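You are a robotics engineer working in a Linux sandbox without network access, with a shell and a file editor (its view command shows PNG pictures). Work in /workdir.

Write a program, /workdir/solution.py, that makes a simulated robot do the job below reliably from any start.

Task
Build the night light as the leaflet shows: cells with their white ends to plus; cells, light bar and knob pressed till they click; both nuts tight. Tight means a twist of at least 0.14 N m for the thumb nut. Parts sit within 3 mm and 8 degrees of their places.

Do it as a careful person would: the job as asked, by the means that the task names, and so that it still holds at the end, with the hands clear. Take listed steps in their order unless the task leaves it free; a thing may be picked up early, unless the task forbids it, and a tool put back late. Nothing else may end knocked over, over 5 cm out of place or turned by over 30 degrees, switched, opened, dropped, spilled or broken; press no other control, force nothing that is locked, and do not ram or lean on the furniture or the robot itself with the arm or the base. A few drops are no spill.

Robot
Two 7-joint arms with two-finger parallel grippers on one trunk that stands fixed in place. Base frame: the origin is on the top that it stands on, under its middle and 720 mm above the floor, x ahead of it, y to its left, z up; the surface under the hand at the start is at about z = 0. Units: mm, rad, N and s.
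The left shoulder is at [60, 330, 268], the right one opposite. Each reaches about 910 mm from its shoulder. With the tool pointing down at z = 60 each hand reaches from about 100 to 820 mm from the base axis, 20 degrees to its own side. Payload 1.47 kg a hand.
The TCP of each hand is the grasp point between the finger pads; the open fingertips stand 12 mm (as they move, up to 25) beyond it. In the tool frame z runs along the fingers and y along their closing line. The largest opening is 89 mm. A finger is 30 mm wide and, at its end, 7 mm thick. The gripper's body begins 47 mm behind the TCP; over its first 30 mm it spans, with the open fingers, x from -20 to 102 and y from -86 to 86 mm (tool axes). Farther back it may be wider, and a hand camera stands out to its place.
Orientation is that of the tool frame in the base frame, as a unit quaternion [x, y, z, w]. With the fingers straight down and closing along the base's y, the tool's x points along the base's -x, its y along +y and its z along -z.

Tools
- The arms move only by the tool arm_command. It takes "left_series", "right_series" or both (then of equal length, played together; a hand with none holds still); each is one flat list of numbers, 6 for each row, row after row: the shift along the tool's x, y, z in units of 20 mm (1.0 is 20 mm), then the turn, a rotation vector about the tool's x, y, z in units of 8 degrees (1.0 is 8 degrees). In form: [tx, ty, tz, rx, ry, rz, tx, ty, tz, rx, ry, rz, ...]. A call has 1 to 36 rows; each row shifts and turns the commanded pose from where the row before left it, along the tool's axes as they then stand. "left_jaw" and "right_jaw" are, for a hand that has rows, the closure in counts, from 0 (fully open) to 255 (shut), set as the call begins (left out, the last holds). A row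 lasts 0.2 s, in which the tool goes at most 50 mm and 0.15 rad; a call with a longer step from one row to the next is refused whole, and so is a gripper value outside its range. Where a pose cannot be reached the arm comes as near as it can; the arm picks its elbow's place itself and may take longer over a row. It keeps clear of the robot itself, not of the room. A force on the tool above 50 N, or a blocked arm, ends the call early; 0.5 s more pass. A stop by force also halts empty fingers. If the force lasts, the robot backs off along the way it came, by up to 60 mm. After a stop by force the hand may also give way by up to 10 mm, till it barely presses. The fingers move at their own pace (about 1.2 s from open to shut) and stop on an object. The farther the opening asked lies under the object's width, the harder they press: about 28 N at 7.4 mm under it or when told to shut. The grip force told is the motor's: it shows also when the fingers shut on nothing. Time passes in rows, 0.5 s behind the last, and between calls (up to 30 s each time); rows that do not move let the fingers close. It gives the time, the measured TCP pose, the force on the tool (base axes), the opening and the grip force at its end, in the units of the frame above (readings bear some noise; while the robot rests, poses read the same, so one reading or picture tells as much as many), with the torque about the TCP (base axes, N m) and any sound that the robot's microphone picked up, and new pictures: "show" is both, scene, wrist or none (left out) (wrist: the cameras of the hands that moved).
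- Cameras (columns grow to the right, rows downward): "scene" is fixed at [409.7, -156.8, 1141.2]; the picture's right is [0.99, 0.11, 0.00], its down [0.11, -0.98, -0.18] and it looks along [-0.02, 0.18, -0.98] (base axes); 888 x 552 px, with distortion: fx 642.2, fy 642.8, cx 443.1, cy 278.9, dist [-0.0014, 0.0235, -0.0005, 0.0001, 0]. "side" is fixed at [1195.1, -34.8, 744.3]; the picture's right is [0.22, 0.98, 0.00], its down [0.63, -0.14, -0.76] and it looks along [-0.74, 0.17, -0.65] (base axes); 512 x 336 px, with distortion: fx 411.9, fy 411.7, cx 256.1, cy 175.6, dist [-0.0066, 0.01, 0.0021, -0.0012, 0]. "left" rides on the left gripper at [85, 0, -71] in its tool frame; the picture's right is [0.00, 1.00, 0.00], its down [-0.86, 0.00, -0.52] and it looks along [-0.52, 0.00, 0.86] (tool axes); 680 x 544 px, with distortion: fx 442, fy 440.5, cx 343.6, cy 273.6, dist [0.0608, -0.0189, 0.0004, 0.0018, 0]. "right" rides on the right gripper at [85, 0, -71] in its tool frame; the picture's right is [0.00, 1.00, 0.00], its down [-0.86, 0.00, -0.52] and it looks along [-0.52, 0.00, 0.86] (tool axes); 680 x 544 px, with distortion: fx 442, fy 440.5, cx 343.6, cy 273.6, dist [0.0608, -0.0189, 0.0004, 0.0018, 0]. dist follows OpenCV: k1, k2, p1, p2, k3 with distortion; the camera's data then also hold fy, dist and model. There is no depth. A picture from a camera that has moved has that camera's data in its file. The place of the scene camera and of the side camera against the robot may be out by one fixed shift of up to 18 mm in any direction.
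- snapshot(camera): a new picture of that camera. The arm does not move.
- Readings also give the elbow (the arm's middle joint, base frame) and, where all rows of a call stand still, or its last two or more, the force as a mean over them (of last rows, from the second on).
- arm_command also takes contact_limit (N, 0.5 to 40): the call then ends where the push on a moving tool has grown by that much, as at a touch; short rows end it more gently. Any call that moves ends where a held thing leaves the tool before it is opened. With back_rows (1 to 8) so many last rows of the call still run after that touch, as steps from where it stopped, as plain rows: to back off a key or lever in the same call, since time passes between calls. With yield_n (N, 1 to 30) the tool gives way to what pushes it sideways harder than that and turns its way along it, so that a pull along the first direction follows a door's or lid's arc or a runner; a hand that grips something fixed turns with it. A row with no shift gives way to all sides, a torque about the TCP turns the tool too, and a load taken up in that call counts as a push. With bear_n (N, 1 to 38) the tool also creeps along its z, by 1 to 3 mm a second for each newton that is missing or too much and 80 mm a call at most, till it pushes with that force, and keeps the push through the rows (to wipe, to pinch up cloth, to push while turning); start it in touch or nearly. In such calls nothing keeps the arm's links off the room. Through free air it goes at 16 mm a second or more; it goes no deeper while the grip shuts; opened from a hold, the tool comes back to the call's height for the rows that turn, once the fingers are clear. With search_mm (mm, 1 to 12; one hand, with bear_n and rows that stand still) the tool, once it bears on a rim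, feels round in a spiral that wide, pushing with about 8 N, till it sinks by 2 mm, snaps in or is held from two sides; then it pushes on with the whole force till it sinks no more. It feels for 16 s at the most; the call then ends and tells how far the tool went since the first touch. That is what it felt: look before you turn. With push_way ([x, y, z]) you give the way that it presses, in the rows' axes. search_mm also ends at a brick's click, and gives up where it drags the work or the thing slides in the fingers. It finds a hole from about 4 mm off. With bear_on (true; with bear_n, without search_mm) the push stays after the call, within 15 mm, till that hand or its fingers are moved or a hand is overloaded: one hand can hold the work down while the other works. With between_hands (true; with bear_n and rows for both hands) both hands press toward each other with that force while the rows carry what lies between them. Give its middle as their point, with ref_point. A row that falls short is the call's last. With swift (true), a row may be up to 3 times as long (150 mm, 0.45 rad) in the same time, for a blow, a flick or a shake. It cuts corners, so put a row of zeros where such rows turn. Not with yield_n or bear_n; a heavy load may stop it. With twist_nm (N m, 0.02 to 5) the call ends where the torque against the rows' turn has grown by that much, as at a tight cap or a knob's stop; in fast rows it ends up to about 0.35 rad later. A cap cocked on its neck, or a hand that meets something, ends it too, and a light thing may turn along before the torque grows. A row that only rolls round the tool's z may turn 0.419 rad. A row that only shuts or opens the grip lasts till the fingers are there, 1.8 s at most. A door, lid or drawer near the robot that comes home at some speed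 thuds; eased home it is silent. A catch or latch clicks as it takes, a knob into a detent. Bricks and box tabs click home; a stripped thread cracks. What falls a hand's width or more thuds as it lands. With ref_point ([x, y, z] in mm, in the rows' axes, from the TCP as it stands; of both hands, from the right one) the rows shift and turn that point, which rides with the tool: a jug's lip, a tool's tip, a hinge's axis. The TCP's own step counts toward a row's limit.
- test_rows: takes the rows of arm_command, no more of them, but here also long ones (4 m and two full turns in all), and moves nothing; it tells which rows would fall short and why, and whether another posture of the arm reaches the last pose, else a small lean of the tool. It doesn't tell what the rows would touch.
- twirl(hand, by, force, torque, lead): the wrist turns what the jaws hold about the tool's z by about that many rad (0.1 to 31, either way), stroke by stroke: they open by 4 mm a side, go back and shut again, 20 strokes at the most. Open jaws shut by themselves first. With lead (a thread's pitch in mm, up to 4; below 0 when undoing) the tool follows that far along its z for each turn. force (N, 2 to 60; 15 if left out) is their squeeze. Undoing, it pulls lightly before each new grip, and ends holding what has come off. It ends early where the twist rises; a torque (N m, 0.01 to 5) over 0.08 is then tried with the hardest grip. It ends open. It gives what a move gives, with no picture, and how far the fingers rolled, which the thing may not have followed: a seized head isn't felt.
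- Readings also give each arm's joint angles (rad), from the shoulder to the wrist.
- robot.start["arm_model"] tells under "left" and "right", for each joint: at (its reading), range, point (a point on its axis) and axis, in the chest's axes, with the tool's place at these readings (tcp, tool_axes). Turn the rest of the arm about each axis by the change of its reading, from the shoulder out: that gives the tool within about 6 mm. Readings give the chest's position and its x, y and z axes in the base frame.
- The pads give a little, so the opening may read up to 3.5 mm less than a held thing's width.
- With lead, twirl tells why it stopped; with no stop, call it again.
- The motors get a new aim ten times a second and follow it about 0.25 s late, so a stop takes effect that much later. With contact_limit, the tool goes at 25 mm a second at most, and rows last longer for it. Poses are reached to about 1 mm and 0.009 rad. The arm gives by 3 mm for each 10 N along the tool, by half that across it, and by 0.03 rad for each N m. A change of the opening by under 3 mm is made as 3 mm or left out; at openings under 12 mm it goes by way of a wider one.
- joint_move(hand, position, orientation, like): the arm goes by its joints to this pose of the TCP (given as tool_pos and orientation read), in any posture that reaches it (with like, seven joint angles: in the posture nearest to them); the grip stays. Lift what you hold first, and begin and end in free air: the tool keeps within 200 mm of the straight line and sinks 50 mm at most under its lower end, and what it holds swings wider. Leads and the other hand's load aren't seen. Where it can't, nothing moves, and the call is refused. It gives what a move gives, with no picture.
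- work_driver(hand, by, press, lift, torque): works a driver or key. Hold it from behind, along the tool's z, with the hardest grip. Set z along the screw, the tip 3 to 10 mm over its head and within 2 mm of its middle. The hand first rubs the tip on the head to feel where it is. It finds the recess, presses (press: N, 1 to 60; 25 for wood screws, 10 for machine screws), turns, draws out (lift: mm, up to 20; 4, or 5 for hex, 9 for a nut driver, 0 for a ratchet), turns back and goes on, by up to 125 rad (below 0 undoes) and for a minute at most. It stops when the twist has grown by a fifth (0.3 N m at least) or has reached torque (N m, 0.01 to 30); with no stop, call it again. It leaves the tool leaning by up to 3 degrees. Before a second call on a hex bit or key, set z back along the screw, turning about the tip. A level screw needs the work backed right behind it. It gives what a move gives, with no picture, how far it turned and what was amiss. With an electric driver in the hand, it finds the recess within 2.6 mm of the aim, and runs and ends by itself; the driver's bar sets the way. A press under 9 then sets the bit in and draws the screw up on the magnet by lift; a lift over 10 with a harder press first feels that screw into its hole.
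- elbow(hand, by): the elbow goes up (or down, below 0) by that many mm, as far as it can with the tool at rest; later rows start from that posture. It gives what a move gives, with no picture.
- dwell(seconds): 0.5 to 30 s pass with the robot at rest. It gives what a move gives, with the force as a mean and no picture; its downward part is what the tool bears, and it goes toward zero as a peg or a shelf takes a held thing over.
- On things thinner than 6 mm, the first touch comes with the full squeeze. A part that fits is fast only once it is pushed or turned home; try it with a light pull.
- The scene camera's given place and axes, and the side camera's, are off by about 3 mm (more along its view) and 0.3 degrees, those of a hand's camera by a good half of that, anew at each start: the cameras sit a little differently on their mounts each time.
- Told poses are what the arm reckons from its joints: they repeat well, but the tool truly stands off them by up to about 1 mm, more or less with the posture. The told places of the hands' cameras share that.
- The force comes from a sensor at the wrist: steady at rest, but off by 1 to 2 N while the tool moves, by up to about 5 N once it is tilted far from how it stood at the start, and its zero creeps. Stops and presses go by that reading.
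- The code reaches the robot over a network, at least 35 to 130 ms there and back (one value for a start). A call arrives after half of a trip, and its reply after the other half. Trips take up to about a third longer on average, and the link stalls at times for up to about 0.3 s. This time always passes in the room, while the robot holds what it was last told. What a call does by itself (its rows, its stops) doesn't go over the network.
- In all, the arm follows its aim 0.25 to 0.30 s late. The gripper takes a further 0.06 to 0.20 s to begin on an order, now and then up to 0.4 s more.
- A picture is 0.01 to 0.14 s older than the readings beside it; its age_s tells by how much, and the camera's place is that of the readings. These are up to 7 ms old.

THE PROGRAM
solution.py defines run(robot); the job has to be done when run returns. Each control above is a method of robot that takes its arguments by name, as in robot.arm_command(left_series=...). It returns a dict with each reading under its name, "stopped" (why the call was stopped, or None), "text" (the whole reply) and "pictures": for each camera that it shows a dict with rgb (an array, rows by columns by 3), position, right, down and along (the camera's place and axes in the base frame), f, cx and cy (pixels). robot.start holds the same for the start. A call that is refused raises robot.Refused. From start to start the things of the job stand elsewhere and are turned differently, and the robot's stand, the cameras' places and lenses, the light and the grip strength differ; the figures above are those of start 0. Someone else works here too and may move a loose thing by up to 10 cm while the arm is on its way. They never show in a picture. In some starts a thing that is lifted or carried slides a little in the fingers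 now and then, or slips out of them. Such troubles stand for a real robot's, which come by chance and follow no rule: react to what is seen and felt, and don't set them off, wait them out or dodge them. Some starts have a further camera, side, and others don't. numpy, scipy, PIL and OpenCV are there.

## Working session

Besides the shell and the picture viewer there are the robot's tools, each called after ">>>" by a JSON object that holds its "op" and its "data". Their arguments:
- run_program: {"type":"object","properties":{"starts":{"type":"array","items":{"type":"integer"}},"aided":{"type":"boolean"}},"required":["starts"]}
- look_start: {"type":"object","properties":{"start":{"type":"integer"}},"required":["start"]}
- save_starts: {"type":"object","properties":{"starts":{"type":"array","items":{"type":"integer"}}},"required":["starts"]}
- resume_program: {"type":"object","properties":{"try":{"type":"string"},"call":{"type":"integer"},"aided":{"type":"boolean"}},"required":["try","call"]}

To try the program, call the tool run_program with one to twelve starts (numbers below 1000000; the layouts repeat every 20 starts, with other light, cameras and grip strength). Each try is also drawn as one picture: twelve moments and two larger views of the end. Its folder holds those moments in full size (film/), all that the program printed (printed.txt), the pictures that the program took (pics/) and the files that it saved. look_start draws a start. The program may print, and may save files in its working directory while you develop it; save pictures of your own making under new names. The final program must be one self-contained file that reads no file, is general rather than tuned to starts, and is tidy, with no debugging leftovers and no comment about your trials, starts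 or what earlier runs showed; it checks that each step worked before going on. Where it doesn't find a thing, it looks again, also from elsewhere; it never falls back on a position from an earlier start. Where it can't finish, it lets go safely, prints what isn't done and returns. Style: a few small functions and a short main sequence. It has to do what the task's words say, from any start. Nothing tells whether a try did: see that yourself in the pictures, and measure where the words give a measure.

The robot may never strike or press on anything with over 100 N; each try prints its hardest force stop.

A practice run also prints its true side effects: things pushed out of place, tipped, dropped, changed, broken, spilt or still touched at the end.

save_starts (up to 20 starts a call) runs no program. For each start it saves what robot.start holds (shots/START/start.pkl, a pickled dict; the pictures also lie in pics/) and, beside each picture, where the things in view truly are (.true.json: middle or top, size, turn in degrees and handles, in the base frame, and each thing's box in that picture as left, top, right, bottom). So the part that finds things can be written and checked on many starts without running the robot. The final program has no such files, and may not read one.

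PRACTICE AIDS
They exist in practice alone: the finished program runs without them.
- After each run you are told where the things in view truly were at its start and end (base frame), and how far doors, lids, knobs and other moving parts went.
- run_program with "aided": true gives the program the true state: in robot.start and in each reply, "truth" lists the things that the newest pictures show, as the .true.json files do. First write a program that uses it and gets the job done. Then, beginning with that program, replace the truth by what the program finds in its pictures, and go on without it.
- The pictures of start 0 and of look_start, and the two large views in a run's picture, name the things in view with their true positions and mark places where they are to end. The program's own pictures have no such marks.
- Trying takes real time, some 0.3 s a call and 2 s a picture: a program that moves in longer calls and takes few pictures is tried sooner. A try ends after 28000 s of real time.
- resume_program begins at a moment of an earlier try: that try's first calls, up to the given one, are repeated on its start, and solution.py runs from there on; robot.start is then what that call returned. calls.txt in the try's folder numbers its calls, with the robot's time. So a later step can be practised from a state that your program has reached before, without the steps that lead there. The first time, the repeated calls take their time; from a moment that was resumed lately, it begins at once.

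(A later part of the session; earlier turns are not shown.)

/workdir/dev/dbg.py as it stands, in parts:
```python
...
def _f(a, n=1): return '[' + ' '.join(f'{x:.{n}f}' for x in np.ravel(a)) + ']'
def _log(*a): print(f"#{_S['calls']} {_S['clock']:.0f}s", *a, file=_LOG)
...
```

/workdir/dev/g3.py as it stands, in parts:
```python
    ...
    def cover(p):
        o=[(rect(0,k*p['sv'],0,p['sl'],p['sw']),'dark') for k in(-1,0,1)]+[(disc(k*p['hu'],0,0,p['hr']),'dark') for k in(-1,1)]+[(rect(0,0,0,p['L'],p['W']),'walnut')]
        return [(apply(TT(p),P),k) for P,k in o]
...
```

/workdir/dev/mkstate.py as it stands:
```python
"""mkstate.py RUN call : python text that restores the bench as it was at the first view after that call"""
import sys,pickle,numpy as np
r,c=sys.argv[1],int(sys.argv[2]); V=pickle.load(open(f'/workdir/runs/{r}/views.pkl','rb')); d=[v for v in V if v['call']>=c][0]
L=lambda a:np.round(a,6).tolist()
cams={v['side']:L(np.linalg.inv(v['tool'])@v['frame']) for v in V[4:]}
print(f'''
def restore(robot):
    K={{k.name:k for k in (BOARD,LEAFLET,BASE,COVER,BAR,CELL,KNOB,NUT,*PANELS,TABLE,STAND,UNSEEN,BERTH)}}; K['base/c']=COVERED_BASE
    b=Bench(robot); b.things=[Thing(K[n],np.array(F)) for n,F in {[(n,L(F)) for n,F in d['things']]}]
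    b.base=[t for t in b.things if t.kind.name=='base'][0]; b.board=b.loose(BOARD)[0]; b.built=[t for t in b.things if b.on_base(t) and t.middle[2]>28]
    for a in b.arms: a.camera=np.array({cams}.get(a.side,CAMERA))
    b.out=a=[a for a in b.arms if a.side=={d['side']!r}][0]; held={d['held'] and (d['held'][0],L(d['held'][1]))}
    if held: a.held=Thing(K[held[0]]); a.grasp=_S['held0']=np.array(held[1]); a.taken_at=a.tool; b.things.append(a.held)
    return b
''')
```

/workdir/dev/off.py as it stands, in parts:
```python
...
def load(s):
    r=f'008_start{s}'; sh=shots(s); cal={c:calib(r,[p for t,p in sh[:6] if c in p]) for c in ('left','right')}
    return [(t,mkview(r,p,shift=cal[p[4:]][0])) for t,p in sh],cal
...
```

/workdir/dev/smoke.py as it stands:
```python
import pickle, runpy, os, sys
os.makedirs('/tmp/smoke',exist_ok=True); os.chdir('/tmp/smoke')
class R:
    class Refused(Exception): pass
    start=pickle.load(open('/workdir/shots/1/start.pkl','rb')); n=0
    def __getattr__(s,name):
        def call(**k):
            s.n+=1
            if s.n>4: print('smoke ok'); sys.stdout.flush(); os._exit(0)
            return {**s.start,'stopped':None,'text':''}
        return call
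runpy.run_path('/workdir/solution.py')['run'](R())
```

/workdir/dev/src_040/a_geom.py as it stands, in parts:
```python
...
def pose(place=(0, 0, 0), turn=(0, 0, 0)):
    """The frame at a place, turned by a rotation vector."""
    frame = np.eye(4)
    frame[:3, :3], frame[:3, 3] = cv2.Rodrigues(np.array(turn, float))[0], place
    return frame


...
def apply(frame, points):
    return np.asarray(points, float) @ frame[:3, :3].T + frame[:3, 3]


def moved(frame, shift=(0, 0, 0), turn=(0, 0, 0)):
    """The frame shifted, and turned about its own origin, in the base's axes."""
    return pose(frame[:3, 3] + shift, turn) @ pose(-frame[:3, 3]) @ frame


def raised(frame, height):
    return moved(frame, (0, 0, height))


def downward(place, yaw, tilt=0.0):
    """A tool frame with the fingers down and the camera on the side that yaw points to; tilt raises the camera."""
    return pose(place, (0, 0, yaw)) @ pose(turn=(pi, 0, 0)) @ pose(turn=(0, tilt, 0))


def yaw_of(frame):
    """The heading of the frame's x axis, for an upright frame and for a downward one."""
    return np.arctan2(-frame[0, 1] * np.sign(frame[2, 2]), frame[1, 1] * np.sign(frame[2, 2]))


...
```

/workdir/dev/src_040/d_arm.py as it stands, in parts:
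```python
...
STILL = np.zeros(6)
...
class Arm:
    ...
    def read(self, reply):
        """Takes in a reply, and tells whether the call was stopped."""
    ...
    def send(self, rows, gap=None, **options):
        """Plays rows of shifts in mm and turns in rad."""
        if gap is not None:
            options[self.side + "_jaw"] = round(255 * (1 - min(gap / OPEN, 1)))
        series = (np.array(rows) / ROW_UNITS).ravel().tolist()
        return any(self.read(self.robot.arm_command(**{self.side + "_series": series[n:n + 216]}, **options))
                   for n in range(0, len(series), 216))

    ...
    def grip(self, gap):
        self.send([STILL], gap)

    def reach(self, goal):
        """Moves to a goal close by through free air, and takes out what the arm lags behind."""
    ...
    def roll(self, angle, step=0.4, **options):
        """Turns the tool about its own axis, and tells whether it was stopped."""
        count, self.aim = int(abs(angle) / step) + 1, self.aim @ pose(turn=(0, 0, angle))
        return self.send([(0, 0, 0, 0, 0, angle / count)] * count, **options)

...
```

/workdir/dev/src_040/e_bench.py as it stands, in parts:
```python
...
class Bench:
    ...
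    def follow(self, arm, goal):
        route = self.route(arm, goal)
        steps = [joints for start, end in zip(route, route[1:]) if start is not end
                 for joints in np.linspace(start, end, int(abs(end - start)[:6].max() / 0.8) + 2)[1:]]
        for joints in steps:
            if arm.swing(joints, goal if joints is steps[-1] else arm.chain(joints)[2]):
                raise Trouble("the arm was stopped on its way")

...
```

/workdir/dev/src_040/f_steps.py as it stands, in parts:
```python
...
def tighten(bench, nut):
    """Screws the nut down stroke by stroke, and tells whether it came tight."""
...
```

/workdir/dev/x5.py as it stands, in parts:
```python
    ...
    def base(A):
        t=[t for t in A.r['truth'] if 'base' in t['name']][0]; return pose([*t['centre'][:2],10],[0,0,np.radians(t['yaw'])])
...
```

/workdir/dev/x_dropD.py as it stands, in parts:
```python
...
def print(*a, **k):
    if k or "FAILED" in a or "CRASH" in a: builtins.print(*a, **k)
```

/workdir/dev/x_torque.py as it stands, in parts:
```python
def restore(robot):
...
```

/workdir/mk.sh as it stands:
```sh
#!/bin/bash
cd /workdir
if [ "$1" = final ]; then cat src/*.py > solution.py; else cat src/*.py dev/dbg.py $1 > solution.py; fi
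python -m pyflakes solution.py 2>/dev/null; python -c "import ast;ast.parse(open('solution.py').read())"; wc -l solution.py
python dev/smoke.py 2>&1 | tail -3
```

```bash
cd /workdir && grep -v "   roll\|   go\|   reach" runs/041_start251/log.txt | cut -c1-190
```

```text
#0 775s clock: 774.7
left_tool_pos: [260.4, 469.8, 420.0]
left_orientation: [0.955, 0.296, 0.0, 0.001]
left_ft_force: [-0.6, -0.3, 0.4]
left_moment: [0.04, -0.1, 0.0]
left_finger_gap: 88.7
left_grasp_force: 0.0
left_joint angles: [0.548, -0.958, -0.503, 2.049, -0.438, 1.951, 0.67]
left_elbow: [-109.0, 463.1, 474.0]
right_tool_pos: [498.9, 16.3, 88.0]
right_orientation: [0.294, 0.956, 0.001, 0.001]
right_ft_force: [0.9, -0.3, -0.2]
right_moment: [0.05, 0.14, 0.02]
right_finger_gap: 31.6
right_grasp_force: 0.0
right_joint angles: [0.307, 0.494, 0.405, 1.845, -0.253, 0.85, -1.709]
right_elbow: [227.0, -254.8, 503.1]
right joints allow a turn about the tool's z of: [5.585, -1.745]
chest position: [0.0, 0.1, 268.1]
chest axes: [[1.0, 0.0, 0.0], [0.0, 1.0, 0.0], [0.0, 0.0, 1.0]]
#1 776s start toolyaw 145.8 z 87.8 gap 31.6 gf 0.0 F [0.8 -0.2 -0.2] M [0.040 0.140 0.020] nut [(-127.0, 65.0)] base [89.0]
#3 779s    push 10 r [498.8 16.2 87.7] gap 22.1 F [-0.9 -0.6 8.6] Mz 0.04
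#4 784s     >> stopped in row 19 (right hand): the torque grew by the amount asked; the commanded pose is now the measured one
#4 784s clock: 783.9
left_tool_pos: [260.4, 469.9, 420.0]
left_orientation: [0.955, 0.296, 0.0, 0.001]
left_ft_force: [-0.7, -0.3, 0.5]
left_moment: [0.04, -0.11, 0.0]
left_finger_gap: 88.7
left_grasp_force: 0.1
left_joint angles: [0.548, -0.958, -0.503, 2.049, -0.438, 1.951, 0.67]
left_elbow: [-109.0, 463.1, 474.0]
right_tool_pos: [498.7, 16.1, 87.2]
right_orientation: [0.977, 0.212, 0.002, -0.002]
right_ft_force: [1.0, 0.4, 0.0]
right_moment: [-0.02, 0.12, -0.02]
right_finger_gap: 22.1
right_grasp_force: 27.6
right_joint angles: [0.661, 0.457, 0.005, 1.854, 0.0, 0.824, 0.241]
right_elbow: [199.0, -221.0, 508.1]
right joints allow a turn about the tool's z of: [3.491, -3.84]
chest position: [0.0, 0.1, 268.1]
chest axes: [[1.0, 0.0, 0.0], [0.0, 1.0, 0.0], [0.0, 0.0, 1.0]]
stopped in row 19 (right hand): the torque grew by the amount asked; the commanded pose is now the measured one
#5 785s stage1 toolyaw 24.4 z 87.3 gap 22.1 gf 28.7 F [0.8 -0.2 -0.2] M [0.080 0.110 0.000] nut [(111.0, 65.0)] base [89.0]
#6 787s    push 10 r [498.6 16.1 87.2] gap 22.1 F [-1.3 -0.6 8.7] Mz 0.05
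#7 789s    push 18 r [498.5 16.0 87.0] gap 22.1 F [-0.7 -0.5 17.6] Mz 0.03
#8 790s    push 22 r [498.5 16.1 85.4] gap 22.1 F [0.1 -0.4 18.2] Mz 0.05
#9 792s pushed toolyaw 24.4 z 85.4 gap 22.1 gf 27.7 F [0.9 -0.6 18.1] M [-0.010 0.100 0.050] nut [(111.0, 65.0)] base [89.0]
#10 796s     >> stopped in row 12 (right hand): the torque grew by the amount asked; the commanded pose is now the measured one
#11 797s stage2 toolyaw 13.0 z 82.8 gap 21.8 gf 28.2 F [0.3 -1.2 0.6] M [0.040 0.170 0.010] nut [(111.0, 65.0)] base [89.0]
#12 798s    push 0 r [497.1 15.4 82.8] gap 21.8 F [-0.5 -0.8 0.7] Mz 0.02
#15 802s open toolyaw 13.0 z 87.5 gap 32.3 gf 0.1 F [0.7 -0.2 -0.2] M [0.050 0.110 0.030] nut [(111.0, 65.0)] base [89.0]
#21 814s left holds 57.5
#24 817s zero toolyaw 35.9 z 87.5 gap 32.3 gf 0.1 F [0.7 -0.2 0.1] M [0.050 0.110 0.030] nut [(111.0, 65.0)] base [89.0]
#26 820s more0 toolyaw 35.9 z 87.5 gap 21.1 gf 28.2 F [0.5 0.3 0.0] M [0.070 0.070 0.070] nut [(111.0, 65.0)] base [89.0]
#28 822s more1 toolyaw 34.6 z 87.5 gap 21.1 gf 28.1 F [0.7 -0.3 0.1] M [0.100 0.060 0.070] nut [(110.0, 65.0)] base [89.0]
#30 825s more2 toolyaw 32.8 z 87.5 gap 21.1 gf 28.1 F [0.6 -0.2 -0.1] M [0.050 0.070 0.080] nut [(108.0, 65.0)] base [89.0]
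#32 827s more3 toolyaw 30.7 z 87.5 gap 21.1 gf 28.0 F [0.7 -0.1 0.0] M [0.010 0.090 0.090] nut [(106.0, 65.0)] base [89.0]
#34 829s more4 toolyaw 29.2 z 87.5 gap 21.1 gf 27.3 F [0.8 -0.3 -0.1] M [0.050 0.090 0.090] nut [(104.0, 65.0)] base [89.0]
#36 831s more5 toolyaw 27.5 z 87.5 gap 21.1 gf 28.1 F [0.6 -0.7 0.3] M [0.090 0.120 0.090] nut [(103.0, 65.0)] base [89.0]
#38 834s more6 toolyaw 25.7 z 87.5 gap 21.1 gf 27.7 F [0.2 -0.5 0.5] M [0.030 0.110 0.080] nut [(101.0, 65.0)] base [89.0]
#40 836s more7 toolyaw 24.0 z 87.5 gap 21.1 gf 28.0 F [0.3 -0.7 0.7] M [0.030 0.120 0.090] nut [(99.0, 65.0)] base [89.0]
#42 838s more8 toolyaw 22.4 z 87.5 gap 21.1 gf 27.7 F [0.7 0.0 0.0] M [0.010 0.130 0.090] nut [(97.0, 65.0)] base [89.0]
#44 840s more9 toolyaw 20.6 z 87.5 gap 21.1 gf 28.1 F [0.3 -0.6 0.7] M [0.000 0.120 0.160] nut [(96.0, 65.0)] base [89.0]
#46 843s more10 toolyaw 19.0 z 87.4 gap 21.1 gf 28.1 F [0.8 -0.2 0.1] M [-0.070 0.120 0.080] nut [(94.0, 65.0)] base [89.0]
#48 845s more11 toolyaw 17.1 z 87.4 gap 21.1 gf 28.2 F [0.3 -0.9 1.0] M [0.010 0.170 0.110] nut [(92.0, 65.0)] base [89.0]
#50 847s more12 toolyaw 15.7 z 87.4 gap 21.1 gf 28.5 F [0.6 -0.4 0.0] M [0.110 0.160 0.040] nut [(91.0, 65.0)] base [89.0]
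#52 849s more13 toolyaw 13.8 z 87.4 gap 21.1 gf 28.5 F [1.2 0.3 -0.1] M [0.050 0.110 0.090] nut [(89.0, 65.0)] base [89.0]
#55 853s open toolyaw 11.7 z 87.4 gap 32.3 gf 0.1 F [0.7 -0.2 0.0] M [0.040 0.100 0.020] nut [(87.0, 65.0)] base [89.0]
#58 856s undo0 toolyaw 16.8 z 87.3 gap 20.7 gf 27.9 F [1.0 0.1 -0.3] M [0.110 0.030 0.030] nut [(90.0, 65.0)] base [89.0]
#60 859s undo1 toolyaw 22.2 z 87.3 gap 20.7 gf 28.1 F [0.9 0.1 -0.3] M [-0.020 0.120 -0.080] nut [(95.0, 65.0)] base [89.0]
#62 861s undo2 toolyaw 27.3 z 87.3 gap 20.7 gf 27.9 F [0.6 -0.5 0.2] M [0.080 0.120 -0.010] nut [(100.0, 65.0)] base [89.0]
#64 863s undo3 toolyaw 32.4 z 87.3 gap 20.7 gf 28.0 F [0.8 0.3 0.0] M [0.070 0.030 -0.020] nut [(105.0, 65.0)] base [89.0]
#66 865s undo4 toolyaw 37.6 z 87.3 gap 20.7 gf 27.9 F [0.8 0.1 -0.2] M [0.020 0.120 -0.040] nut [(110.0, 65.0)] base [89.0]
#68 868s undo5 toolyaw 42.6 z 87.3 gap 20.7 gf 27.9 F [0.3 -0.4 0.6] M [0.170 0.200 0.030] nut [(115.0, 65.0)] base [89.0]
#70 870s undo6 toolyaw 47.8 z 87.3 gap 20.7 gf 28.2 F [1.0 -0.2 -0.1] M [0.150 0.090 0.000] nut [(120.0, 65.0)] base [89.0]
#72 872s undo7 toolyaw 53.2 z 87.3 gap 20.7 gf 27.4 F [0.7 -0.2 0.1] M [0.120 0.150 0.030] nut [(125.0, 65.0)] base [89.0]
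#74 874s undo8 toolyaw 58.4 z 87.4 gap 20.7 gf 27.3 F [0.8 -0.2 0.0] M [0.150 0.210 0.010] nut [(131.0, 65.0)] base [89.0]
#76 877s undo9 toolyaw 63.3 z 87.4 gap 20.7 gf 27.6 F [0.9 -0.3 -0.1] M [0.060 0.230 0.040] nut [(136.0, 65.0)] base [89.0]
#78 879s undo10 toolyaw 68.8 z 87.4 gap 20.7 gf 27.4 F [0.7 -0.2 0.0] M [0.150 0.210 0.020] nut [(141.0, 65.0)] base [89.0]
#80 881s undo11 toolyaw 73.5 z 87.4 gap 20.7 gf 27.8 F [0.6 -0.4 -0.1] M [0.040 0.130 0.040] nut [(146.0, 65.0)] base [89.0]
#82 884s open toolyaw 73.7 z 87.6 gap 32.0 gf 0.0 F [0.7 -0.3 -0.2] M [0.050 0.120 0.020] nut [(146.0, 65.0)] base [89.0]
#85 887s redo0 toolyaw 71.0 z 87.6 gap 20.7 gf 27.9 F [0.7 -0.2 0.1] M [0.050 0.130 0.030] nut [(143.0, 65.0)] base [90.0]
#87 890s redo1 toolyaw 68.1 z 87.6 gap 20.7 gf 27.3 F [0.8 -0.1 -0.1] M [0.040 0.120 0.010] nut [(140.0, 65.0)] base [90.0]
#89 892s redo2 toolyaw 65.3 z 87.6 gap 20.7 gf 27.5 F [0.8 -0.3 -0.1] M [0.030 0.100 0.020] nut [(138.0, 65.0)] base [89.0]
#91 894s redo3 toolyaw 62.4 z 87.6 gap 20.7 gf 28.0 F [0.8 -0.4 -0.1] M [0.060 0.110 0.030] nut [(135.0, 65.0)] base [89.0]
#93 896s redo4 toolyaw 59.7 z 87.6 gap 20.7 gf 27.7 F [0.8 -0.3 -0.1] M [0.060 0.110 0.030] nut [(132.0, 65.0)] base [89.0]
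#95 899s redo5 toolyaw 56.9 z 87.6 gap 20.7 gf 28.2 F [0.8 -0.2 0.0] M [-0.040 0.050 0.010] nut [(129.0, 65.0)] base [89.0]
#97 901s redo6 toolyaw 54.0 z 87.6 gap 20.7 gf 27.7 F [0.4 -0.5 0.1] M [0.020 0.050 0.030] nut [(126.0, 65.0)] base [89.0]
#99 903s redo7 toolyaw 51.1 z 87.6 gap 20.7 gf 28.0 F [0.9 0.1 -0.3] M [-0.040 0.000 0.010] nut [(123.0, 65.0)] base [89.0]
#101 905s redo8 toolyaw 48.0 z 87.6 gap 20.7 gf 27.9 F [1.2 0.1 -0.2] M [0.040 -0.020 -0.010] nut [(120.0, 65.0)] base [90.0]
#103 908s redo9 toolyaw 45.5 z 87.6 gap 20.7 gf 27.7 F [1.1 0.0 -0.1] M [0.080 0.080 -0.030] nut [(118.0, 65.0)] base [90.0]
#105 910s redo10 toolyaw 42.3 z 87.6 gap 20.7 gf 28.3 F [0.3 -0.5 0.4] M [0.140 0.160 0.080] nut [(115.0, 65.0)] base [90.0]
#107 912s redo11 toolyaw 39.8 z 87.6 gap 20.7 gf 27.9 F [1.0 -0.2 -0.4] M [-0.070 0.050 -0.020] nut [(112.0, 65.0)] base [90.0]
#109 914s redo12 toolyaw 36.6 z 87.6 gap 20.7 gf 27.9 F [0.6 -0.8 0.0] M [0.150 0.200 -0.010] nut [(109.0, 65.0)] base [89.0]
#111 916s redo13 toolyaw 33.8 z 87.5 gap 20.7 gf 27.6 F [0.9 -0.4 0.1] M [0.160 0.210 0.040] nut [(106.0, 65.0)] base [89.0]
#113 919s redo14 toolyaw 30.9 z 87.5 gap 20.7 gf 27.9 F [0.7 0.0 0.0] M [-0.070 -0.010 0.040] nut [(104.0, 65.0)] base [89.0]
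#115 922s redo15 toolyaw 28.2 z 87.7 gap 20.7 gf 28.1 F [1.6 0.0 -0.2] M [-0.050 0.030 0.020] nut [(101.0, 65.0)] base [89.0]
#117 924s redo16 toolyaw 25.3 z 87.7 gap 20.7 gf 28.3 F [1.2 -0.1 -0.1] M [0.010 0.010 0.120] nut [(98.0, 65.0)] base [89.0]
#119 926s redo17 toolyaw 22.3 z 87.7 gap 20.7 gf 27.7 F [1.9 -0.1 -0.1] M [-0.040 0.060 0.080] nut [(95.0, 65.0)] base [89.0]
#121 929s redo18 toolyaw 19.8 z 87.7 gap 20.7 gf 28.1 F [1.7 0.2 0.0] M [-0.020 0.030 0.140] nut [(93.0, 65.0)] base [89.0]
#123 931s redo19 toolyaw 16.9 z 87.6 gap 21.1 gf 27.7 F [0.8 -0.3 0.0] M [-0.090 0.040 0.120] nut [(90.0, 65.0)] base [89.0]
#125 933s redo20 toolyaw 13.8 z 87.6 gap 21.1 gf 27.8 F [1.2 -0.6 0.0] M [0.040 0.090 0.160] nut [(87.0, 65.0)] base [89.0]
#127 935s redo21 toolyaw 10.9 z 87.8 gap 21.1 gf 28.0 F [1.6 -0.6 -0.2] M [0.010 0.120 0.100] nut [(84.0, 65.0)] base [89.0]
#127 935s END real 1998 cpu 4
```

```bash
cd /workdir
python dev/mkstate.py 040_start251 360 > dev/x_torque.py && cat >> dev/x_torque.py <<'E'

def _truth(a, tag):
    m0 = a.moment[2]
    a.send([STILL] * 3, show="wrist")
    T = a.reply.get('truth', [])
    n = [t for t in T if 'thumb nut' in t['name'] and norm(np.array(t['centre'][:2]) - a.tool[:2, 3]) < 20]
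    c = [t for t in T if 'light base' in t['name']]
    _log(tag, f"toolyaw {np.degrees(yaw_of(a.tool)):.1f} z {a.tool[2,3]:.1f} gap {a.gap} F {_f(a.force)} M {_f(a.moment, 2)} m0 {m0}",
         'nut', [t['yaw'] for t in n], 'base', [t['yaw'] for t in c])

def _run(robot):
    b = restore(robot)
    a, l = b.arms
    a.zero = a.force
    top = a.tool
    F = b.base.frame
    goal = downward(apply(F, (76, 18, 56)), yaw_of(F) + pi)
    if goal[1, 0] < 0: goal = goal @ pose(turn=(0, 0, pi))
    l.grip(80)
    b.follow(l, raised(goal, 70))
    l.reach(goal)
    l.grip(0)
    def centre(): a.reach(moved(a.aim, (top - a.aim)[:3, 3]))
    def undo(angle):
        centre(); a.grip(0); a.roll(-angle, 0.2); a.grip(32); _truth(a, 'undone'); centre()
    _truth(a, 'start')
    a.read(robot.twirl(hand='right', by=6, force=15, torque=0.2, lead=0.8)); a.aim = a.tool
    _log(' | '.join(x for x in a.reply['text'].split('\n') if not x.startswith(('left', 'chest'))))
    _truth(a, 'twirl 0.2')
    a.grip(32)
    a.roll(1.5 - a.joints[6])
    undo(1.8)
    a.grip(0); a.roll(3, 0.05, twist_nm=0.2); _truth(a, 'roll .05 0.2'); a.grip(32)
    undo(1.8)
    a.grip(0); a.roll(3, 0.12, twist_nm=0.2); _truth(a, 'roll .12 0.2'); a.grip(32)
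    undo(1.5)
    a.grip(0)
    for n in range(20):
        a.roll(0.15, 0.08)
        _truth(a, f'more{n}')
E
./mk.sh dev/x_torque.py
```

```text
1826 solution.py
    raise Trouble("the arm fell short")
<run_path>.Trouble: the arm fell short
```

>>> {"op": "resume_program", "data": {"try": "040_start251", "call": 371, "aided": true}}

```text
start 251: the program ran to its end; ended at 864 s after 12 calls; force stops 1, the hardest at 64 N; side effects: nl cover is still touched; picture: runs/042_start251/film.png
truly, at the start (base frame, mm): slotted cover middle [385.0, 100.0, 29.0], turned 90.0 degrees; forest panel middle [580.0, 305.0, 38.0], turned 90.0 degrees; mountain panel middle [495.0, 305.0, 52.0], turned 90.0 degrees; sun panel middle [408.0, 305.0, 68.0], turned 90.0 degrees; battery cell middle [488.0, -215.0, 7.0], turned 176.0 degrees; battery cell middle [573.0, -111.0, 17.0], turned -116.0 degrees; light bar middle [638.0, -187.0, 12.0], turned -178.0 degrees; thumb nut middle [440.0, -145.0, 29.0], turned 90.0 degrees; thumb nut middle [440.0, -80.0, 29.0], turned 90.0 degrees; dimmer knob middle [378.0, -215.0, 8.0], turned -162.0 degrees; night light base middle [520.0, 100.0, 39.0], turned 90.0 degrees; night light kit board middle [490.0, 100.0, 14.0], turned 90.0 degrees; night light leaflet middle [195.0, 58.0, 133.0], turned 91.0 degrees
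truly, at the end (base frame, mm): slotted cover middle [529.0, 95.0, 46.0], turned 94.0 degrees; forest panel middle [580.0, 305.0, 38.0], turned 90.0 degrees; mountain panel middle [495.0, 305.0, 52.0], turned 90.0 degrees; sun panel middle [410.0, 305.0, 68.0], turned 90.0 degrees; light bar middle [529.0, 95.0, 47.0], turned 94.0 degrees; thumb nut middle [536.0, 10.0, 69.0], turned 179.0 degrees; thumb nut middle [440.0, -80.0, 29.0], turned 90.0 degrees; dimmer knob middle [378.0, -215.0, 8.0], turned -162.0 degrees; night light base middle [547.0, 96.0, 45.0], turned 94.0 degrees; night light kit board middle [490.0, 100.0, 14.0], turned 90.0 degrees; night light leaflet middle [195.0, 58.0, 133.0], turned 91.0 degrees
CRASH ^^^^^^^^^^^^^^^^^^
  File "solution.py", line 1727, in w
    t = _time.process_time(); r = f(*a, **k); m = after(r, *a, **k)
                                  ~^^^^^^^^^
  File "solution.py", line 817, in reach
    raise Trouble("something is in the way")
<run_path>.Trouble: something is in the way
```

```bash
cd /workdir && grep -v "   roll\|   go\|   reach" runs/042_start251/log.txt | cut -c1-900
```

```text
#7 788s start toolyaw 145.8 z 87.8 gap 31.6 F [0.7 -0.2 -0.2] M [0.04 0.11 0.03] m0 0.02 nut [-127.0] base [89.0]
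#8 858s     >> fingers rolled: 1.71 | strokes: 3 | stopped: the grip shut on nothing
#8 858s clock: 857.5 | right_tool_pos: [468.3, 26.5, 84.4] | right_orientation: [0.022, 1.0, 0.007, 0.002] | right_ft_force: [0.6, -0.3, 0.0] | right_mean force: [0.6, -0.3, 0.07] | right_moment: [0.05, 0.1, 0.03] | right_finger_gap: 0.0 | right_grasp_force: 22.7 | right_joint angles: [0.206, 0.476, 0.557, 1.93, -0.328, 0.815, -2.161] | right_elbow: [225.0, -266.9, 508.0] | fingers rolled: 1.71 | strokes: 3 | stopped: the grip shut on nothing
#9 859s twirl 0.2 toolyaw 177.5 z 84.4 gap 0.0 F [0.8 -0.3 0.0] M [0.05 0.12 0.03] m0 0.03 nut [] base [89.0]
#11 862s     >> stops so far: 1, the hardest at 64 N | stopped in row 10 (right hand): the force on the tool passed its limit at 64 N (the readings are from after the stop) (hand on the other arm); the commanded pose
#12 864s     >> stops so far: 1, the hardest at 64 N | stopped in row 3 (right hand): the force on the tool changed by as much as was asked (hand on the other arm); the commanded pose now lies on the row's line, as f
#12 864s !!! TROUBLE something is in the way 
#12 864s Traceback (most recent call last):
  File "solution.py", line 1773, in run
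    try: _run(_Robot(robot))
         ~~~~^^^^^^^^^^^^^^^
  File "solution.py", line 1818, in _run
    undo(1.8)
    ~~~~^^^^^
  File "solution.py", line 1811, in undo
    centre(); a.grip(0); a.roll(-angle, 0.2); a.grip(32); _truth(a, 'undone'); centre()
    ~~~~~~^^
  File "solution.py", line 1809, in centre
    def centre(): a.reach(moved(a.aim, (top - a.aim)[:3, 3]))
                  ~~~~~~~^^^^^^^^^^^^^^^^^^^^^^^^^^^^^^^^^^^^
  File "solution.py", line 1727, in w
    t = _time.process_time(); r = f(*a, **k); m = after(r, *a, **k)
                                  ~^^^^^^^^^
  File "solution.py", line 817, in reach
    raise Trouble("something is in the way")
<run_path>.Trouble: something is in the way

#12 864s END real 358 cpu 1
```

```bash
cd /workdir && python - <<'E'
import re
s=open('dev/x_torque.py').read()
i=s.index("    F = b.base.frame\n")
s=s[:i]+'''    F = b.base.frame
    a.grip(0); a.roll(2.0); a.grip(32)
    goal = downward(apply(F, (76, 18, 56)), yaw_of(F) + pi)
    if goal[1, 0] < 0: goal = goal @ pose(turn=(0, 0, pi))
    l.grip(80)
    b.follow(l, raised(goal, 70))
    l.reach(goal)
    l.grip(0)
    def centre(): a.reach(moved(a.aim, (top - a.aim)[:3, 3]))
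    centre()
    _truth(a, 'start')
    a.grip(0); a.roll(2.4, 0.12, twist_nm=0.2); _truth(a, 'roll .12 0.2')
    a.roll(0.6, 0.02, twist_nm=0.2); _truth(a, 'again slow 0.2')
    a.grip(32); a.roll(0.2 - a.joints[6]); centre(); a.grip(0)
    for n in range(14):
        a.roll(0.18, 0.08)
        _truth(a, f'more{n}')
'''
open('dev/x_torque.py','w').write(s)
E
./mk.sh dev/x_torque.py; python - <<'E'
import pickle
s=pickle.load(open('/workdir/shots/0/start.pkl','rb'))
print(s['arm_model']['right']['range'],s['arm_model']['left']['range'])
E
```

```text
1818 solution.py
smoke ok
[[-3.05433, 3.05433], [-2.02458, 2.05949], [-3.05433, 3.05433], [-0.05236, 3.15905], [-3.05433, 3.05433], [-1.65806, 3.10669], [-3.05433, 3.05433]] [[-3.05433, 3.05433], [-2.02458, 2.05949], [-3.05433, 3.05433], [-0.05236, 3.15905], [-3.05433, 3.05433], [-1.65806, 3.10669], [-3.05433, 3.05433]]
```

>>> {"op": "resume_program", "data": {"try": "040_start251", "call": 371, "aided": true}}

```text
start 251: the program ran to its end; ended at 842 s after 47 calls; force stops 0; side effects: nl cover is still touched; nl nut0 is still touched; picture: runs/043_start251/film.png
truly, at the start (base frame, mm): slotted cover middle [385.0, 100.0, 29.0], turned 90.0 degrees; forest panel middle [580.0, 305.0, 38.0], turned 90.0 degrees; mountain panel middle [495.0, 305.0, 52.0], turned 90.0 degrees; sun panel middle [408.0, 305.0, 68.0], turned 90.0 degrees; battery cell middle [488.0, -215.0, 7.0], turned 176.0 degrees; battery cell middle [573.0, -111.0, 17.0], turned -116.0 degrees; light bar middle [638.0, -187.0, 12.0], turned -178.0 degrees; thumb nut middle [440.0, -145.0, 29.0], turned 90.0 degrees; thumb nut middle [440.0, -80.0, 29.0], turned 90.0 degrees; dimmer knob middle [378.0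, -215.0, 8.0], turned -162.0 degrees; night light base middle [520.0, 100.0, 39.0], turned 90.0 degrees; night light kit board middle [490.0, 100.0, 14.0], turned 90.0 degrees; night light leaflet middle [195.0, 58.0, 133.0], turned 91.0 degrees
truly, at the end (base frame, mm): slotted cover middle [498.0, 101.0, 39.0], turned 89.0 degrees; forest panel middle [580.0, 305.0, 38.0], turned 90.0 degrees; mountain panel middle [495.0, 305.0, 52.0], turned 90.0 degrees; sun panel middle [410.0, 305.0, 68.0], turned 90.0 degrees; light bar middle [499.0, 101.0, 40.0], turned 89.0 degrees; thumb nut middle [498.0, 17.0, 65.0], turned 46.0 degrees; thumb nut middle [440.0, -80.0, 29.0], turned 90.0 degrees; dimmer knob middle [378.0, -215.0, 8.0], turned -162.0 degrees; night light base middle [517.0, 101.0, 39.0], turned 89.0 degrees; night light kit board middle [490.0, 100.0, 14.0], turned 90.0 degrees; night light leaflet middle [195.0, 58.0, 133.0], turned 91.0 degrees
```

```bash
cd /workdir && grep -v "   roll\|   go\|   reach" runs/043_start251/log.txt | cut -c1-300
```

```text
#10 793s start toolyaw 31.4 z 87.6 gap 32.0 F [0.7 0.0 -0.3] M [-0.01 0.12 0.01] m0 0.02 nut [119.0] base [89.0]
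#12 797s     >> stopped in row 6 (right hand): the torque grew by the amount asked; the commanded pose is now the measured one
#13 798s roll .12 0.2 toolyaw 1.1 z 87.6 gap 22.1 F [1.2 0.3 -0.2] M [-0.06 0.16 0.00] m0 -0.09 nut [88.0] base [89.0]
#14 803s     >> stopped in row 11 (right hand): the torque grew by the amount asked; the commanded pose is now the measured one
#15 804s again slow 0.2 toolyaw -8.1 z 87.6 gap 22.1 F [0.6 -0.3 0.4] M [-0.05 0.14 -0.04] m0 0.03 nut [82.0] base [89.0]
#21 811s more0 toolyaw 14.9 z 88.5 gap 21.8 F [0.8 -0.1 0.0] M [-0.02 0.06 -0.03] m0 0.06 nut [82.0] base [89.0]
#23 813s more1 toolyaw 4.8 z 88.5 gap 20.7 F [0.0 -1.1 1.0] M [0.00 0.20 0.05] m0 0.19 nut [78.0] base [89.0]
#25 816s more2 toolyaw -5.4 z 88.4 gap 21.1 F [0.4 -0.7 0.7] M [-0.02 0.17 0.20] m0 0.26 nut [69.0] base [89.0]
#27 818s more3 toolyaw -15.7 z 88.4 gap 21.1 F [0.0 -1.2 0.6] M [0.06 0.14 0.16] m0 0.28 nut [59.0] base [89.0]
#29 821s more4 toolyaw -26.1 z 88.6 gap 21.1 F [-0.1 -1.5 1.1] M [0.06 0.19 0.09] m0 0.32 nut [50.0] base [89.0]
#31 823s more5 toolyaw -36.3 z 88.6 gap 22.1 F [0.0 -2.9 0.6] M [0.01 0.04 0.17] m0 0.24 nut [48.0] base [89.0]
#33 825s more6 toolyaw -46.8 z 88.5 gap 22.1 F [-0.9 -2.6 0.5] M [0.07 0.12 0.12] m0 0.16 nut [48.0] base [89.0]
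#35 828s more7 toolyaw -57.5 z 88.4 gap 21.1 F [0.2 -1.6 0.3] M [0.07 0.13 0.01] m0 0.05 nut [48.0] base [89.0]
#37 830s more8 toolyaw -67.3 z 88.1 gap 21.8 F [-1.5 -1.5 0.3] M [0.03 0.00 0.23] m0 0.28 nut [47.0] base [89.0]
#39 833s more9 toolyaw -77.9 z 88.1 gap 22.1 F [-0.3 -0.6 0.1] M [0.03 0.02 0.12] m0 0.23 nut [47.0] base [89.0]
#41 835s more10 toolyaw -88.2 z 88.1 gap 21.8 F [0.6 -0.3 0.3] M [0.06 0.27 -0.05] m0 0.09 nut [47.0] base [89.0]
#43 838s more11 toolyaw -98.5 z 88.0 gap 21.1 F [-0.3 -0.1 0.4] M [0.11 0.23 0.20] m0 0.23 nut [47.0] base [89.0]
#45 840s more12 toolyaw -108.7 z 87.8 gap 21.8 F [-0.9 0.2 0.4] M [0.11 0.22 0.21] m0 0.26 nut [46.0] base [89.0]
#47 842s more13 toolyaw -119.1 z 87.7 gap 22.1 F [0.2 0.6 0.0] M [-0.01 -0.06 -0.04] m0 0.17 nut [46.0] base [89.0]
#47 842s END real 368 cpu 2
```

```bash
cd /workdir
cat dev/ed.py; cat dev/synth.py | head -70; cat dev/smoke.py; grep -n "def hand_kind" -A22 src/b_things.py; grep -n "COVERED_BASE" src/*.py | head
```

```text
B,C,D,E,F=[f'/workdir/src/{x}.py' for x in ('b_things','c_vision','d_arm','e_bench','f_steps')]
A='/workdir/src/a_geom.py'; G='/workdir/dev/dbg.py'
def sub(path, old, new):
    s=open(path).read(); assert s.count(old)==1, (path, s.count(old), old); open(path,'w').write(s.replace(old,new))
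def between(path, start, end, new):
    """replace from start (inclusive) up to end (exclusive)"""
    s=open(path).read(); i=s.index(start); j=s.index(end,i) if end else len(s); open(path,'w').write(s[:i]+new+s[j:])
"""kinematic dry run of the real steps on random layouts"""
import os
os.environ['OMP_NUM_THREADS']=os.environ['OPENBLAS_NUM_THREADS']='1'
import fake, off
from fake import *
G=off.__dict__
BOARDS=[(417,7,45),(453,42,45),(490,0,90),(490,100,90)]
def layout(seed):
    d=np.random.default_rng(seed); x,y,a=BOARDS[d.choice(4,p=(.35,.1,.2,.35))]; Bf=pose((x,y,0),(0,0,np.radians(a)))
    board=Thing(BOARD,Bf); fix=[Thing(STAND)]
    while True:
        lf=Thing(LEAFLET,Bf@pose((d.uniform(-115,135),d.uniform(286,324),0),(0,0,d.uniform(-.1,.1))))
        if lf.room_to(fix[0],8)>=8: break
    th=[board,lf,Thing(BASE,Bf@pose((0,-30,10)))]+[Thing(k,Bf@p) for k,p in zip(PANELS,STANDS)]+[Thing(NUT,Bf@pose((u,50,22))) for u in (-245,-180)]
    for k,home,keep in ((COVER,(0,105),.4),(BAR,(-205,-100),.05),(CELL,(-245,-20),0),(CELL,(-163,-20),0),(KNOB,(-120,50),0)):
        for _ in range(500):
            if k is COVER and d.random()<keep: p,yaw=home,0
            elif d.random()<(.2 if k is COVER else .3): p,yaw=(d.uniform(-390,170),d.uniform(-200,195)),d.uniform(0,2*pi)
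            else: p,yaw=home+d.normal(0,1,2)*((30,20) if k is COVER else (80,80)),d.uniform(0,2*pi)
            if p[1]<-205: continue
            F=Bf@pose((*p,0),(0,0,yaw)); t=Thing(k,raised(F,floor_under(apply(F,k.middle),[board])-(6.7 if False else 0)))
            if k is KNOB and d.random()<.2: t.frame=t.frame@pose((0,0,10.5),(pi/2,0,0))@pose((0,0,-8))
            if k is BAR and t.room_to(board,0)<-1: t.frame=raised(t.frame,5)
            if t.middle[0]>70 and t.room_to(board,0)>-1.5 and all(t.room_to(o,8)>=8 for o in th[1:]+fix): th.append(t); break
        else: raise SystemExit('no room')
    return th
LOG=[]
def settle_down(b,t):
    F=t.frame; m=t.middle; z=floor_under(m,[b.board]); lean=lean_of(F)
    if t.kind in SMALL: F=levelled(F,t.kind.middle,0 if t.kind is CELL else 2); lean=lean_of(F)
    if lean<.6 or t.kind is CELL: N_=pose((0,0,z),(0,0,np.arctan2(F[1,0],F[0,0])))
    elif t.kind in (KNOB,NUT) and lean<2.4: N_=pose((0,0,z+10.5),(0,0,np.arctan2(F[1,0],F[0,0])))@pose(turn=(pi/2,0,0))@pose((0,0,-8))
    else: return
    t.frame=moved(N_,(m-apply(N_,t.kind.middle))*(1,1,0))
def k_take(b,t,p):
    a=p.arm; goal=t.frame@p.take_turn@p.grip; a.move(goal); a.gap=p.widths[1]; a.held,a.taken_at,a.grasp=t,goal,inv(goal)@t.frame@p.take_turn
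    LOG.append(f"{t.kind.name[:3]}:{a.side[0]}{p.cost:.0f}")
_sd=set_down
def k_set_down(b,a,tool):
    t=a.held; b.travel(a,raised(tool,35)); a.move(tool); release(a); settle_down(b,t); LOG.append('>')
def k_sink(a,seated,slack): a.move(seated); return True
def k_locate(b,t): b.look_at(t,b.look_at(t,[]))
def k_press(b,t): a,_=come_over(b,t,(0,0),fingers_at((*t.middle[:2],top_of(t)),0,b.base.frame)); a.move(raised(a.tool,45)); return True
def k_tighten(b,t): a,_=come_over(b,t,(32,22),fingers_at((*t.middle[:2],64),22,b.base.frame)); a.move(raised(a.tool,45)); return True
def k_move(a,g,*x,**k):
    q=a.solve(g,a.joints)
    if q is not None: a.joints=q
    a.tool=a.aim=g; return False
_sh=drag
def k_shove(b,t):
    r=_sh(b,t); LOG.append(f'SHOVE{int(r)}'); return r
_sv=shove; _ho=hand_over
def k_sv(b,t):
    m=t.middle; T=Arm.touch; Arm.touch=lambda a,s:k_move(a,moved(a.aim,s)); r=_sv(b,t); Arm.touch=T; LOG.append(f'SHOVE{int(r)}({norm(t.middle-m):.0f})'); return r
def k_ho(*a): t=time.time(); _ho(*a); LOG.append(f'HAND({time.time()-t:.0f}s)')
G.update(shove=k_sv,hand_over=k_ho)
Arm.push=lambda *a:None
G.update(drag=k_shove,take=k_take,set_down=k_set_down,sink=k_sink,refit_held=lambda *a:1,tap_rim=lambda *a:None,print=lambda *a:LOG.append('!!'+str(a[0])+'!!'))
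G['FASTEN'].update({CELL:k_press,BAR:k_press,KNOB:k_press,NUT:k_tighten})
Bench.locate=k_locate; Bench.refit=lambda *a,**k:True; Arm.reach=k_move; Arm.touch=lambda a,s:k_move(a,moved(a.aim,s)) or True
def bench_of(seed):
    b=Bench(Rb(1+seed%19))
    for a in b.arms: a.move(raised(a.tool,380-a.tool[2,3]))
    b.survey(); b.things.pop(); b.things+=layout(seed); b.base=b.loose(BASE)[0]; b.board=b.loose(BOARD)[0]; b.board_frame=b.board.frame; return b
def describe(b):
    return f"B{b.board.frame[:2,3].round()} "+' '.join(f"{t.kind.name[:3]}({b.board.local(t.middle)[0]:.0f},{b.board.local(t.middle)[1]:.0f},{np.degrees(yaw_of(inv(b.board.frame)@t.frame)):.0f})" for t in b.things if t.kind in (LEAFLET,COVER,BAR,CELL,KNOB))
def dry(seed,n=7):
    LOG.clear(); t0=time.time(); b=bench_of(seed); head=describe(b); ok='ok'
    try:
        b.locate(b.base)
import pickle, runpy, os, sys
os.makedirs('/tmp/smoke',exist_ok=True); os.chdir('/tmp/smoke')
class R:
    class Refused(Exception): pass
    start=pickle.load(open('/workdir/shots/1/start.pkl','rb')); n=0
    def __getattr__(s,name):
        def call(**k):
            s.n+=1
            if s.n>4: print('smoke ok'); sys.stdout.flush(); os._exit(0)
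            return {**s.start,'stopped':None,'text':''}
        return call
runpy.run_path('/workdir/solution.py')['run'](R())
229:def hand_kind(gap):
230-    """The gripper and its camera at this opening, in the tool frame."""
231-    tip, half = tip_reach(gap), gap / 2
232-    finger = np.vstack([sheet(rounded(31, 39, 3) + (0, tip - 19.3), half, half + 7),
233-                        block(16, 14, tip - 11, tip - 11, 0, half + 7),
234-                        block(20, 20, tip - 62, tip - 55, 0, half + 22)])
235-    knuckles = block(32, half + 42, -90, tip - 58, 0, half / 2 + 21)
236-    body = [block(58, 100, -160, -47, 8.5), block(72, 36, -105, -53, 66), block(40, 80, -125, -83, -38),
237-            drum(50, -260, -160, sides=12)]
238-    return Kind("hand", mirrored([("dark", finger), (None, knuckles)]) + [(None, corners) for corners in body], 3)
src/b_things.py:156:COVERED_BASE = Kind("base", PLATE + [(shade, corners + (0, 18, 10)) for shade, corners in COVER.solids], 3,
src/e_bench.py:181:            self.things, self.built, self.base.kind = self.others(*self.built), [], COVERED_BASE
```

```bash
cd /workdir && cat src/a_geom.py; cat dev/fake.py | head -80
```

```text
"""Builds the night light kit: cells, light bar, cover, thumb nuts, knob and the three panels.

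Every thing is a set of coloured convex solids. The hand cameras find it by its colours and fit its edges; grasps and
paths are chosen clear of all solids; each part is measured again in the fingers before it is put in its place.
Frames are 4x4 matrices in the robot's base frame; units are mm, rad and N.
"""
from collections import namedtuple
from functools import lru_cache
from itertools import product
from operator import itemgetter

import cv2
import numpy as np
from numpy import pi
from numpy.linalg import inv, norm
from scipy.ndimage import binary_dilation, distance_transform_edt
from scipy.spatial import ConvexHull
from scipy.spatial.distance import cdist
from scipy.spatial.transform import Rotation


# ---------------------------------------------------------------------------------------------------------- geometry

first, second = itemgetter(0), itemgetter(1)


def pose(place=(0, 0, 0), turn=(0, 0, 0)):
    """The frame at a place, turned by a rotation vector."""
    frame = np.eye(4)
    frame[:3, :3], frame[:3, 3] = cv2.Rodrigues(np.array(turn, float))[0], place
    return frame


def turn_of(frame):
    return Rotation.from_matrix(frame[:3, :3]).as_rotvec()


def angle_between(one, other):
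    return norm(turn_of(inv(one) @ other))


def apply(frame, points):
    return np.asarray(points, float) @ frame[:3, :3].T + frame[:3, 3]


def moved(frame, shift=(0, 0, 0), turn=(0, 0, 0)):
    """The frame shifted, and turned about its own origin, in the base's axes."""
    return pose(frame[:3, 3] + shift, turn) @ pose(-frame[:3, 3]) @ frame


def raised(frame, height):
    return moved(frame, (0, 0, height))


def downward(place, yaw, tilt=0.0):
    """A tool frame with the fingers down and the camera on the side that yaw points to; tilt raises the camera."""
    return pose(place, (0, 0, yaw)) @ pose(turn=(pi, 0, 0)) @ pose(turn=(0, tilt, 0))


def yaw_of(frame):
    """The heading of the frame's x axis, for an upright frame and for a downward one."""
    return np.arctan2(-frame[0, 1] * np.sign(frame[2, 2]), frame[1, 1] * np.sign(frame[2, 2]))


def lean_of(frame):
    """The angle between the frame's z axis and straight up."""
    return np.arccos(np.clip(frame[2, 2], -1, 1))


def levelled(frame, middle, axis):
    """The frame turned about its x or z axis (0 or 2) through the middle, till y is level and the third axis is up."""
    turns = [pose(middle, np.eye(3)[axis] * angle) @ pose(-middle) for angle in np.arange(0, 2 * pi, 0.02)]
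    return frame @ max(turns, key=lambda turn: (frame @ turn)[2, 2 - axis])


def grid(*axes):
    return np.stack(np.meshgrid(*axes, indexing="ij"), -1).reshape(-1, len(axes))


def prism(outline, low, high):
    return np.array([(x, y, z) for x, y in outline for z in (low, high)], float)


def block(length, width, low, high, x=0, y=0):
    return prism(grid((-0.5, 0.5), (-0.5, 0.5)) * (length, width) + (x, y), low, high)


def circle(radius, x=0, y=0, sides=20):
    angles = np.arange(sides) * 2 * pi / sides
    return np.column_stack([x + radius * np.cos(angles), y + radius * np.sin(angles)])


def drum(radius, low, high, x=0, y=0, sides=20):
    return prism(circle(radius, x, y, sides), low, high)


def rounded(length, width, radius):
    corners = grid((-1, 1), (-1, 1)) * (length / 2 - radius, width / 2 - radius)
    return np.vstack([circle(radius, x, y, 8) for x, y in corners])


def sheet(outline, back=-2, front=2):
    """A flat upright piece whose outline is given in x and z."""
    return prism(outline, back, front)[:, [0, 2, 1]]
"""kinematic dry run of the planner on true layouts"""
from off import *
import pickle
KN={'board':BOARD,'leaflet':LEAFLET,'light base':BASE,'cover':COVER,'bar':BAR,'cell':CELL,'knob':KNOB,'nut':NUT,**{k.name:k for k in PANELS}}
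def true_things(s):
    out=[]
    for t in truths(s):
        k=[v for n,v in KN.items() if n in t['name']][0]; yaw=np.radians(t['yaw']); F=pose(turn=(0,0,yaw))
        if k is BAR and t['tilt']>20: F=F@pose(turn=(np.radians(t['tilt']),0,0))
        if k is KNOB and t['tilt']>20: F=F@pose(turn=(np.radians(t['tilt']),0,0))
        if not any(o.kind is k and norm(o.middle-t['centre'])<5 for o in out): out.append(Thing(k,moved(F,t['centre']-apply(F,k.middle))))
    return out
class Rb:
    def __init__(s,n): s.start=pickle.load(open(f'/workdir/shots/{n%20}/start.pkl','rb'))
def swing(a,q,g): a.joints=q; a.tool=a.aim=g; N[0]+=1
def move(a,g,*x,**k):
    q=a.solve(g,a.joints)
    if q is not None: a.joints=q
    a.tool=a.aim=g; return False
N=[0]; Arm.swing=swing; Arm.move=move
def look(a):
    class V: frame=a.tool@CAMERA
    return V
Arm.grip=lambda a,g:setattr(a,"gap",g); Arm.look=look; Arm.calibrate=lambda a,v:None
def bench_for(s):
    b=Bench(Rb(s))
    for a in b.arms: a.move(raised(a.tool,380-a.tool[2,3]))
    b.survey(); b.things.pop(); b.things+=true_things(s); b.base=(b.loose(BASE) or [None])[0]; b.board=(b.loose(BOARD) or [0])[0]; return b
def bench_at(r,call):
    s=int(r.split('start')[1]); b=Bench(Rb(s))
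    for a in b.arms: a.move(raised(a.tool,380-a.tool[2,3]))
    b.survey(); b.park(); V=pickle.load(open(rundir(r)+'/views.pkl','rb')); d=[v for v in V if v['call']>call][0]
    b.things=[Thing(KINDS[n],F) for n,F in d['things'] if n in KINDS]; b.base=[t for t in b.things if t.kind.name=='base'][0]; b.board=b.loose(BOARD)[0]; b.board_frame=b.board.frame; return b
def show(p,t): return f"{p.cost:.1f} "+(f"{p.arm.side[0]} gap {p.gap:.0f} at {p.grip[:3,3].round()} z {p.grip[:3,2].round(2)} world {(t.frame@p.take_turn@p.grip)[:3,2].round(2)}" if p.arm else '')
if __name__=='__main__':
  for s in map(int,sys.argv[1:]):
    b=bench_for(s); out=[]; t0=time.time()
    if not b.base: continue
    b.look_at(b.base,b.look_at(b.base,[]))
    for kind,place in STEPS:
        try:
            anchor=b.base; th=max(b.loose(kind),key=lambda t:t.middle[2]); b.look_at(th,b.look_at(th,[]))
            if kind in (KNOB,NUT): th.frame=levelled(th.frame,kind.middle,2)
            for _ in range(2):
                H=HANDLING[kind]; plan,det=plan_grip(b,th,H.grips,anchor.frame@pose(place)),plan_grip(b,th,H.grips+H.spare); direct=plan.cost<det.cost+5
                if not direct: plan=det
                if not plan.arm: raise Trouble('no grip')
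                arm=plan.arm; T=th.frame@plan.take_turn@plan.grip
                arm.gap=plan.gap; b.travel(arm,T@pose((0,0,-45))); arm.gap=plan.width; arm.held=th; arm.grasp=inv(plan.grip); b.things.remove(th); arm.move(T@pose((0,0,-50)))
                out.append(f"{kind.name[:3]}{'' if direct else '>'}:{arm.side[0]}{plan.cost:.0f}"+(f"({plan.gap:.0f}/{plan.grip[0,3]:.0f}/{180-np.degrees(lean_of(T)):.0f})" if plan.cost>2.5 else ''))
                if direct: break
                G=free_spot(b,arm); b.travel(arm,raised(G,35)); F=G@arm.grasp; out.append(f'[lean {np.degrees(lean_of(F)):.0f}]'); arm.held=None; arm.move(G@pose((0,0,-55)))
                th=Thing(kind,pose((*apply(F,kind.middle)[:2],10),(0,0,np.arctan2(F[1,0],F[0,0])))); b.things.append(th)
            G=anchor.frame@pose(place)@plan.put_turn@plan.grip
            b.travel(arm,raised(G,HANDLING[kind].entry+14)); arm.held=None; arm.move(raised(G,60))
        except Trouble as e: out.append(f'{kind.name[:3]}:**{e}**'); b.things.remove(th) if th in b.things else 0
        for a in b.arms: a.held=None
        th=Thing(kind,anchor.frame@pose(place)); b.things.append(th); b.build_in(th)
    print(s,' '.join(out),f'{time.time()-t0:.0f}s',N[0],flush=True); N[0]=0
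```

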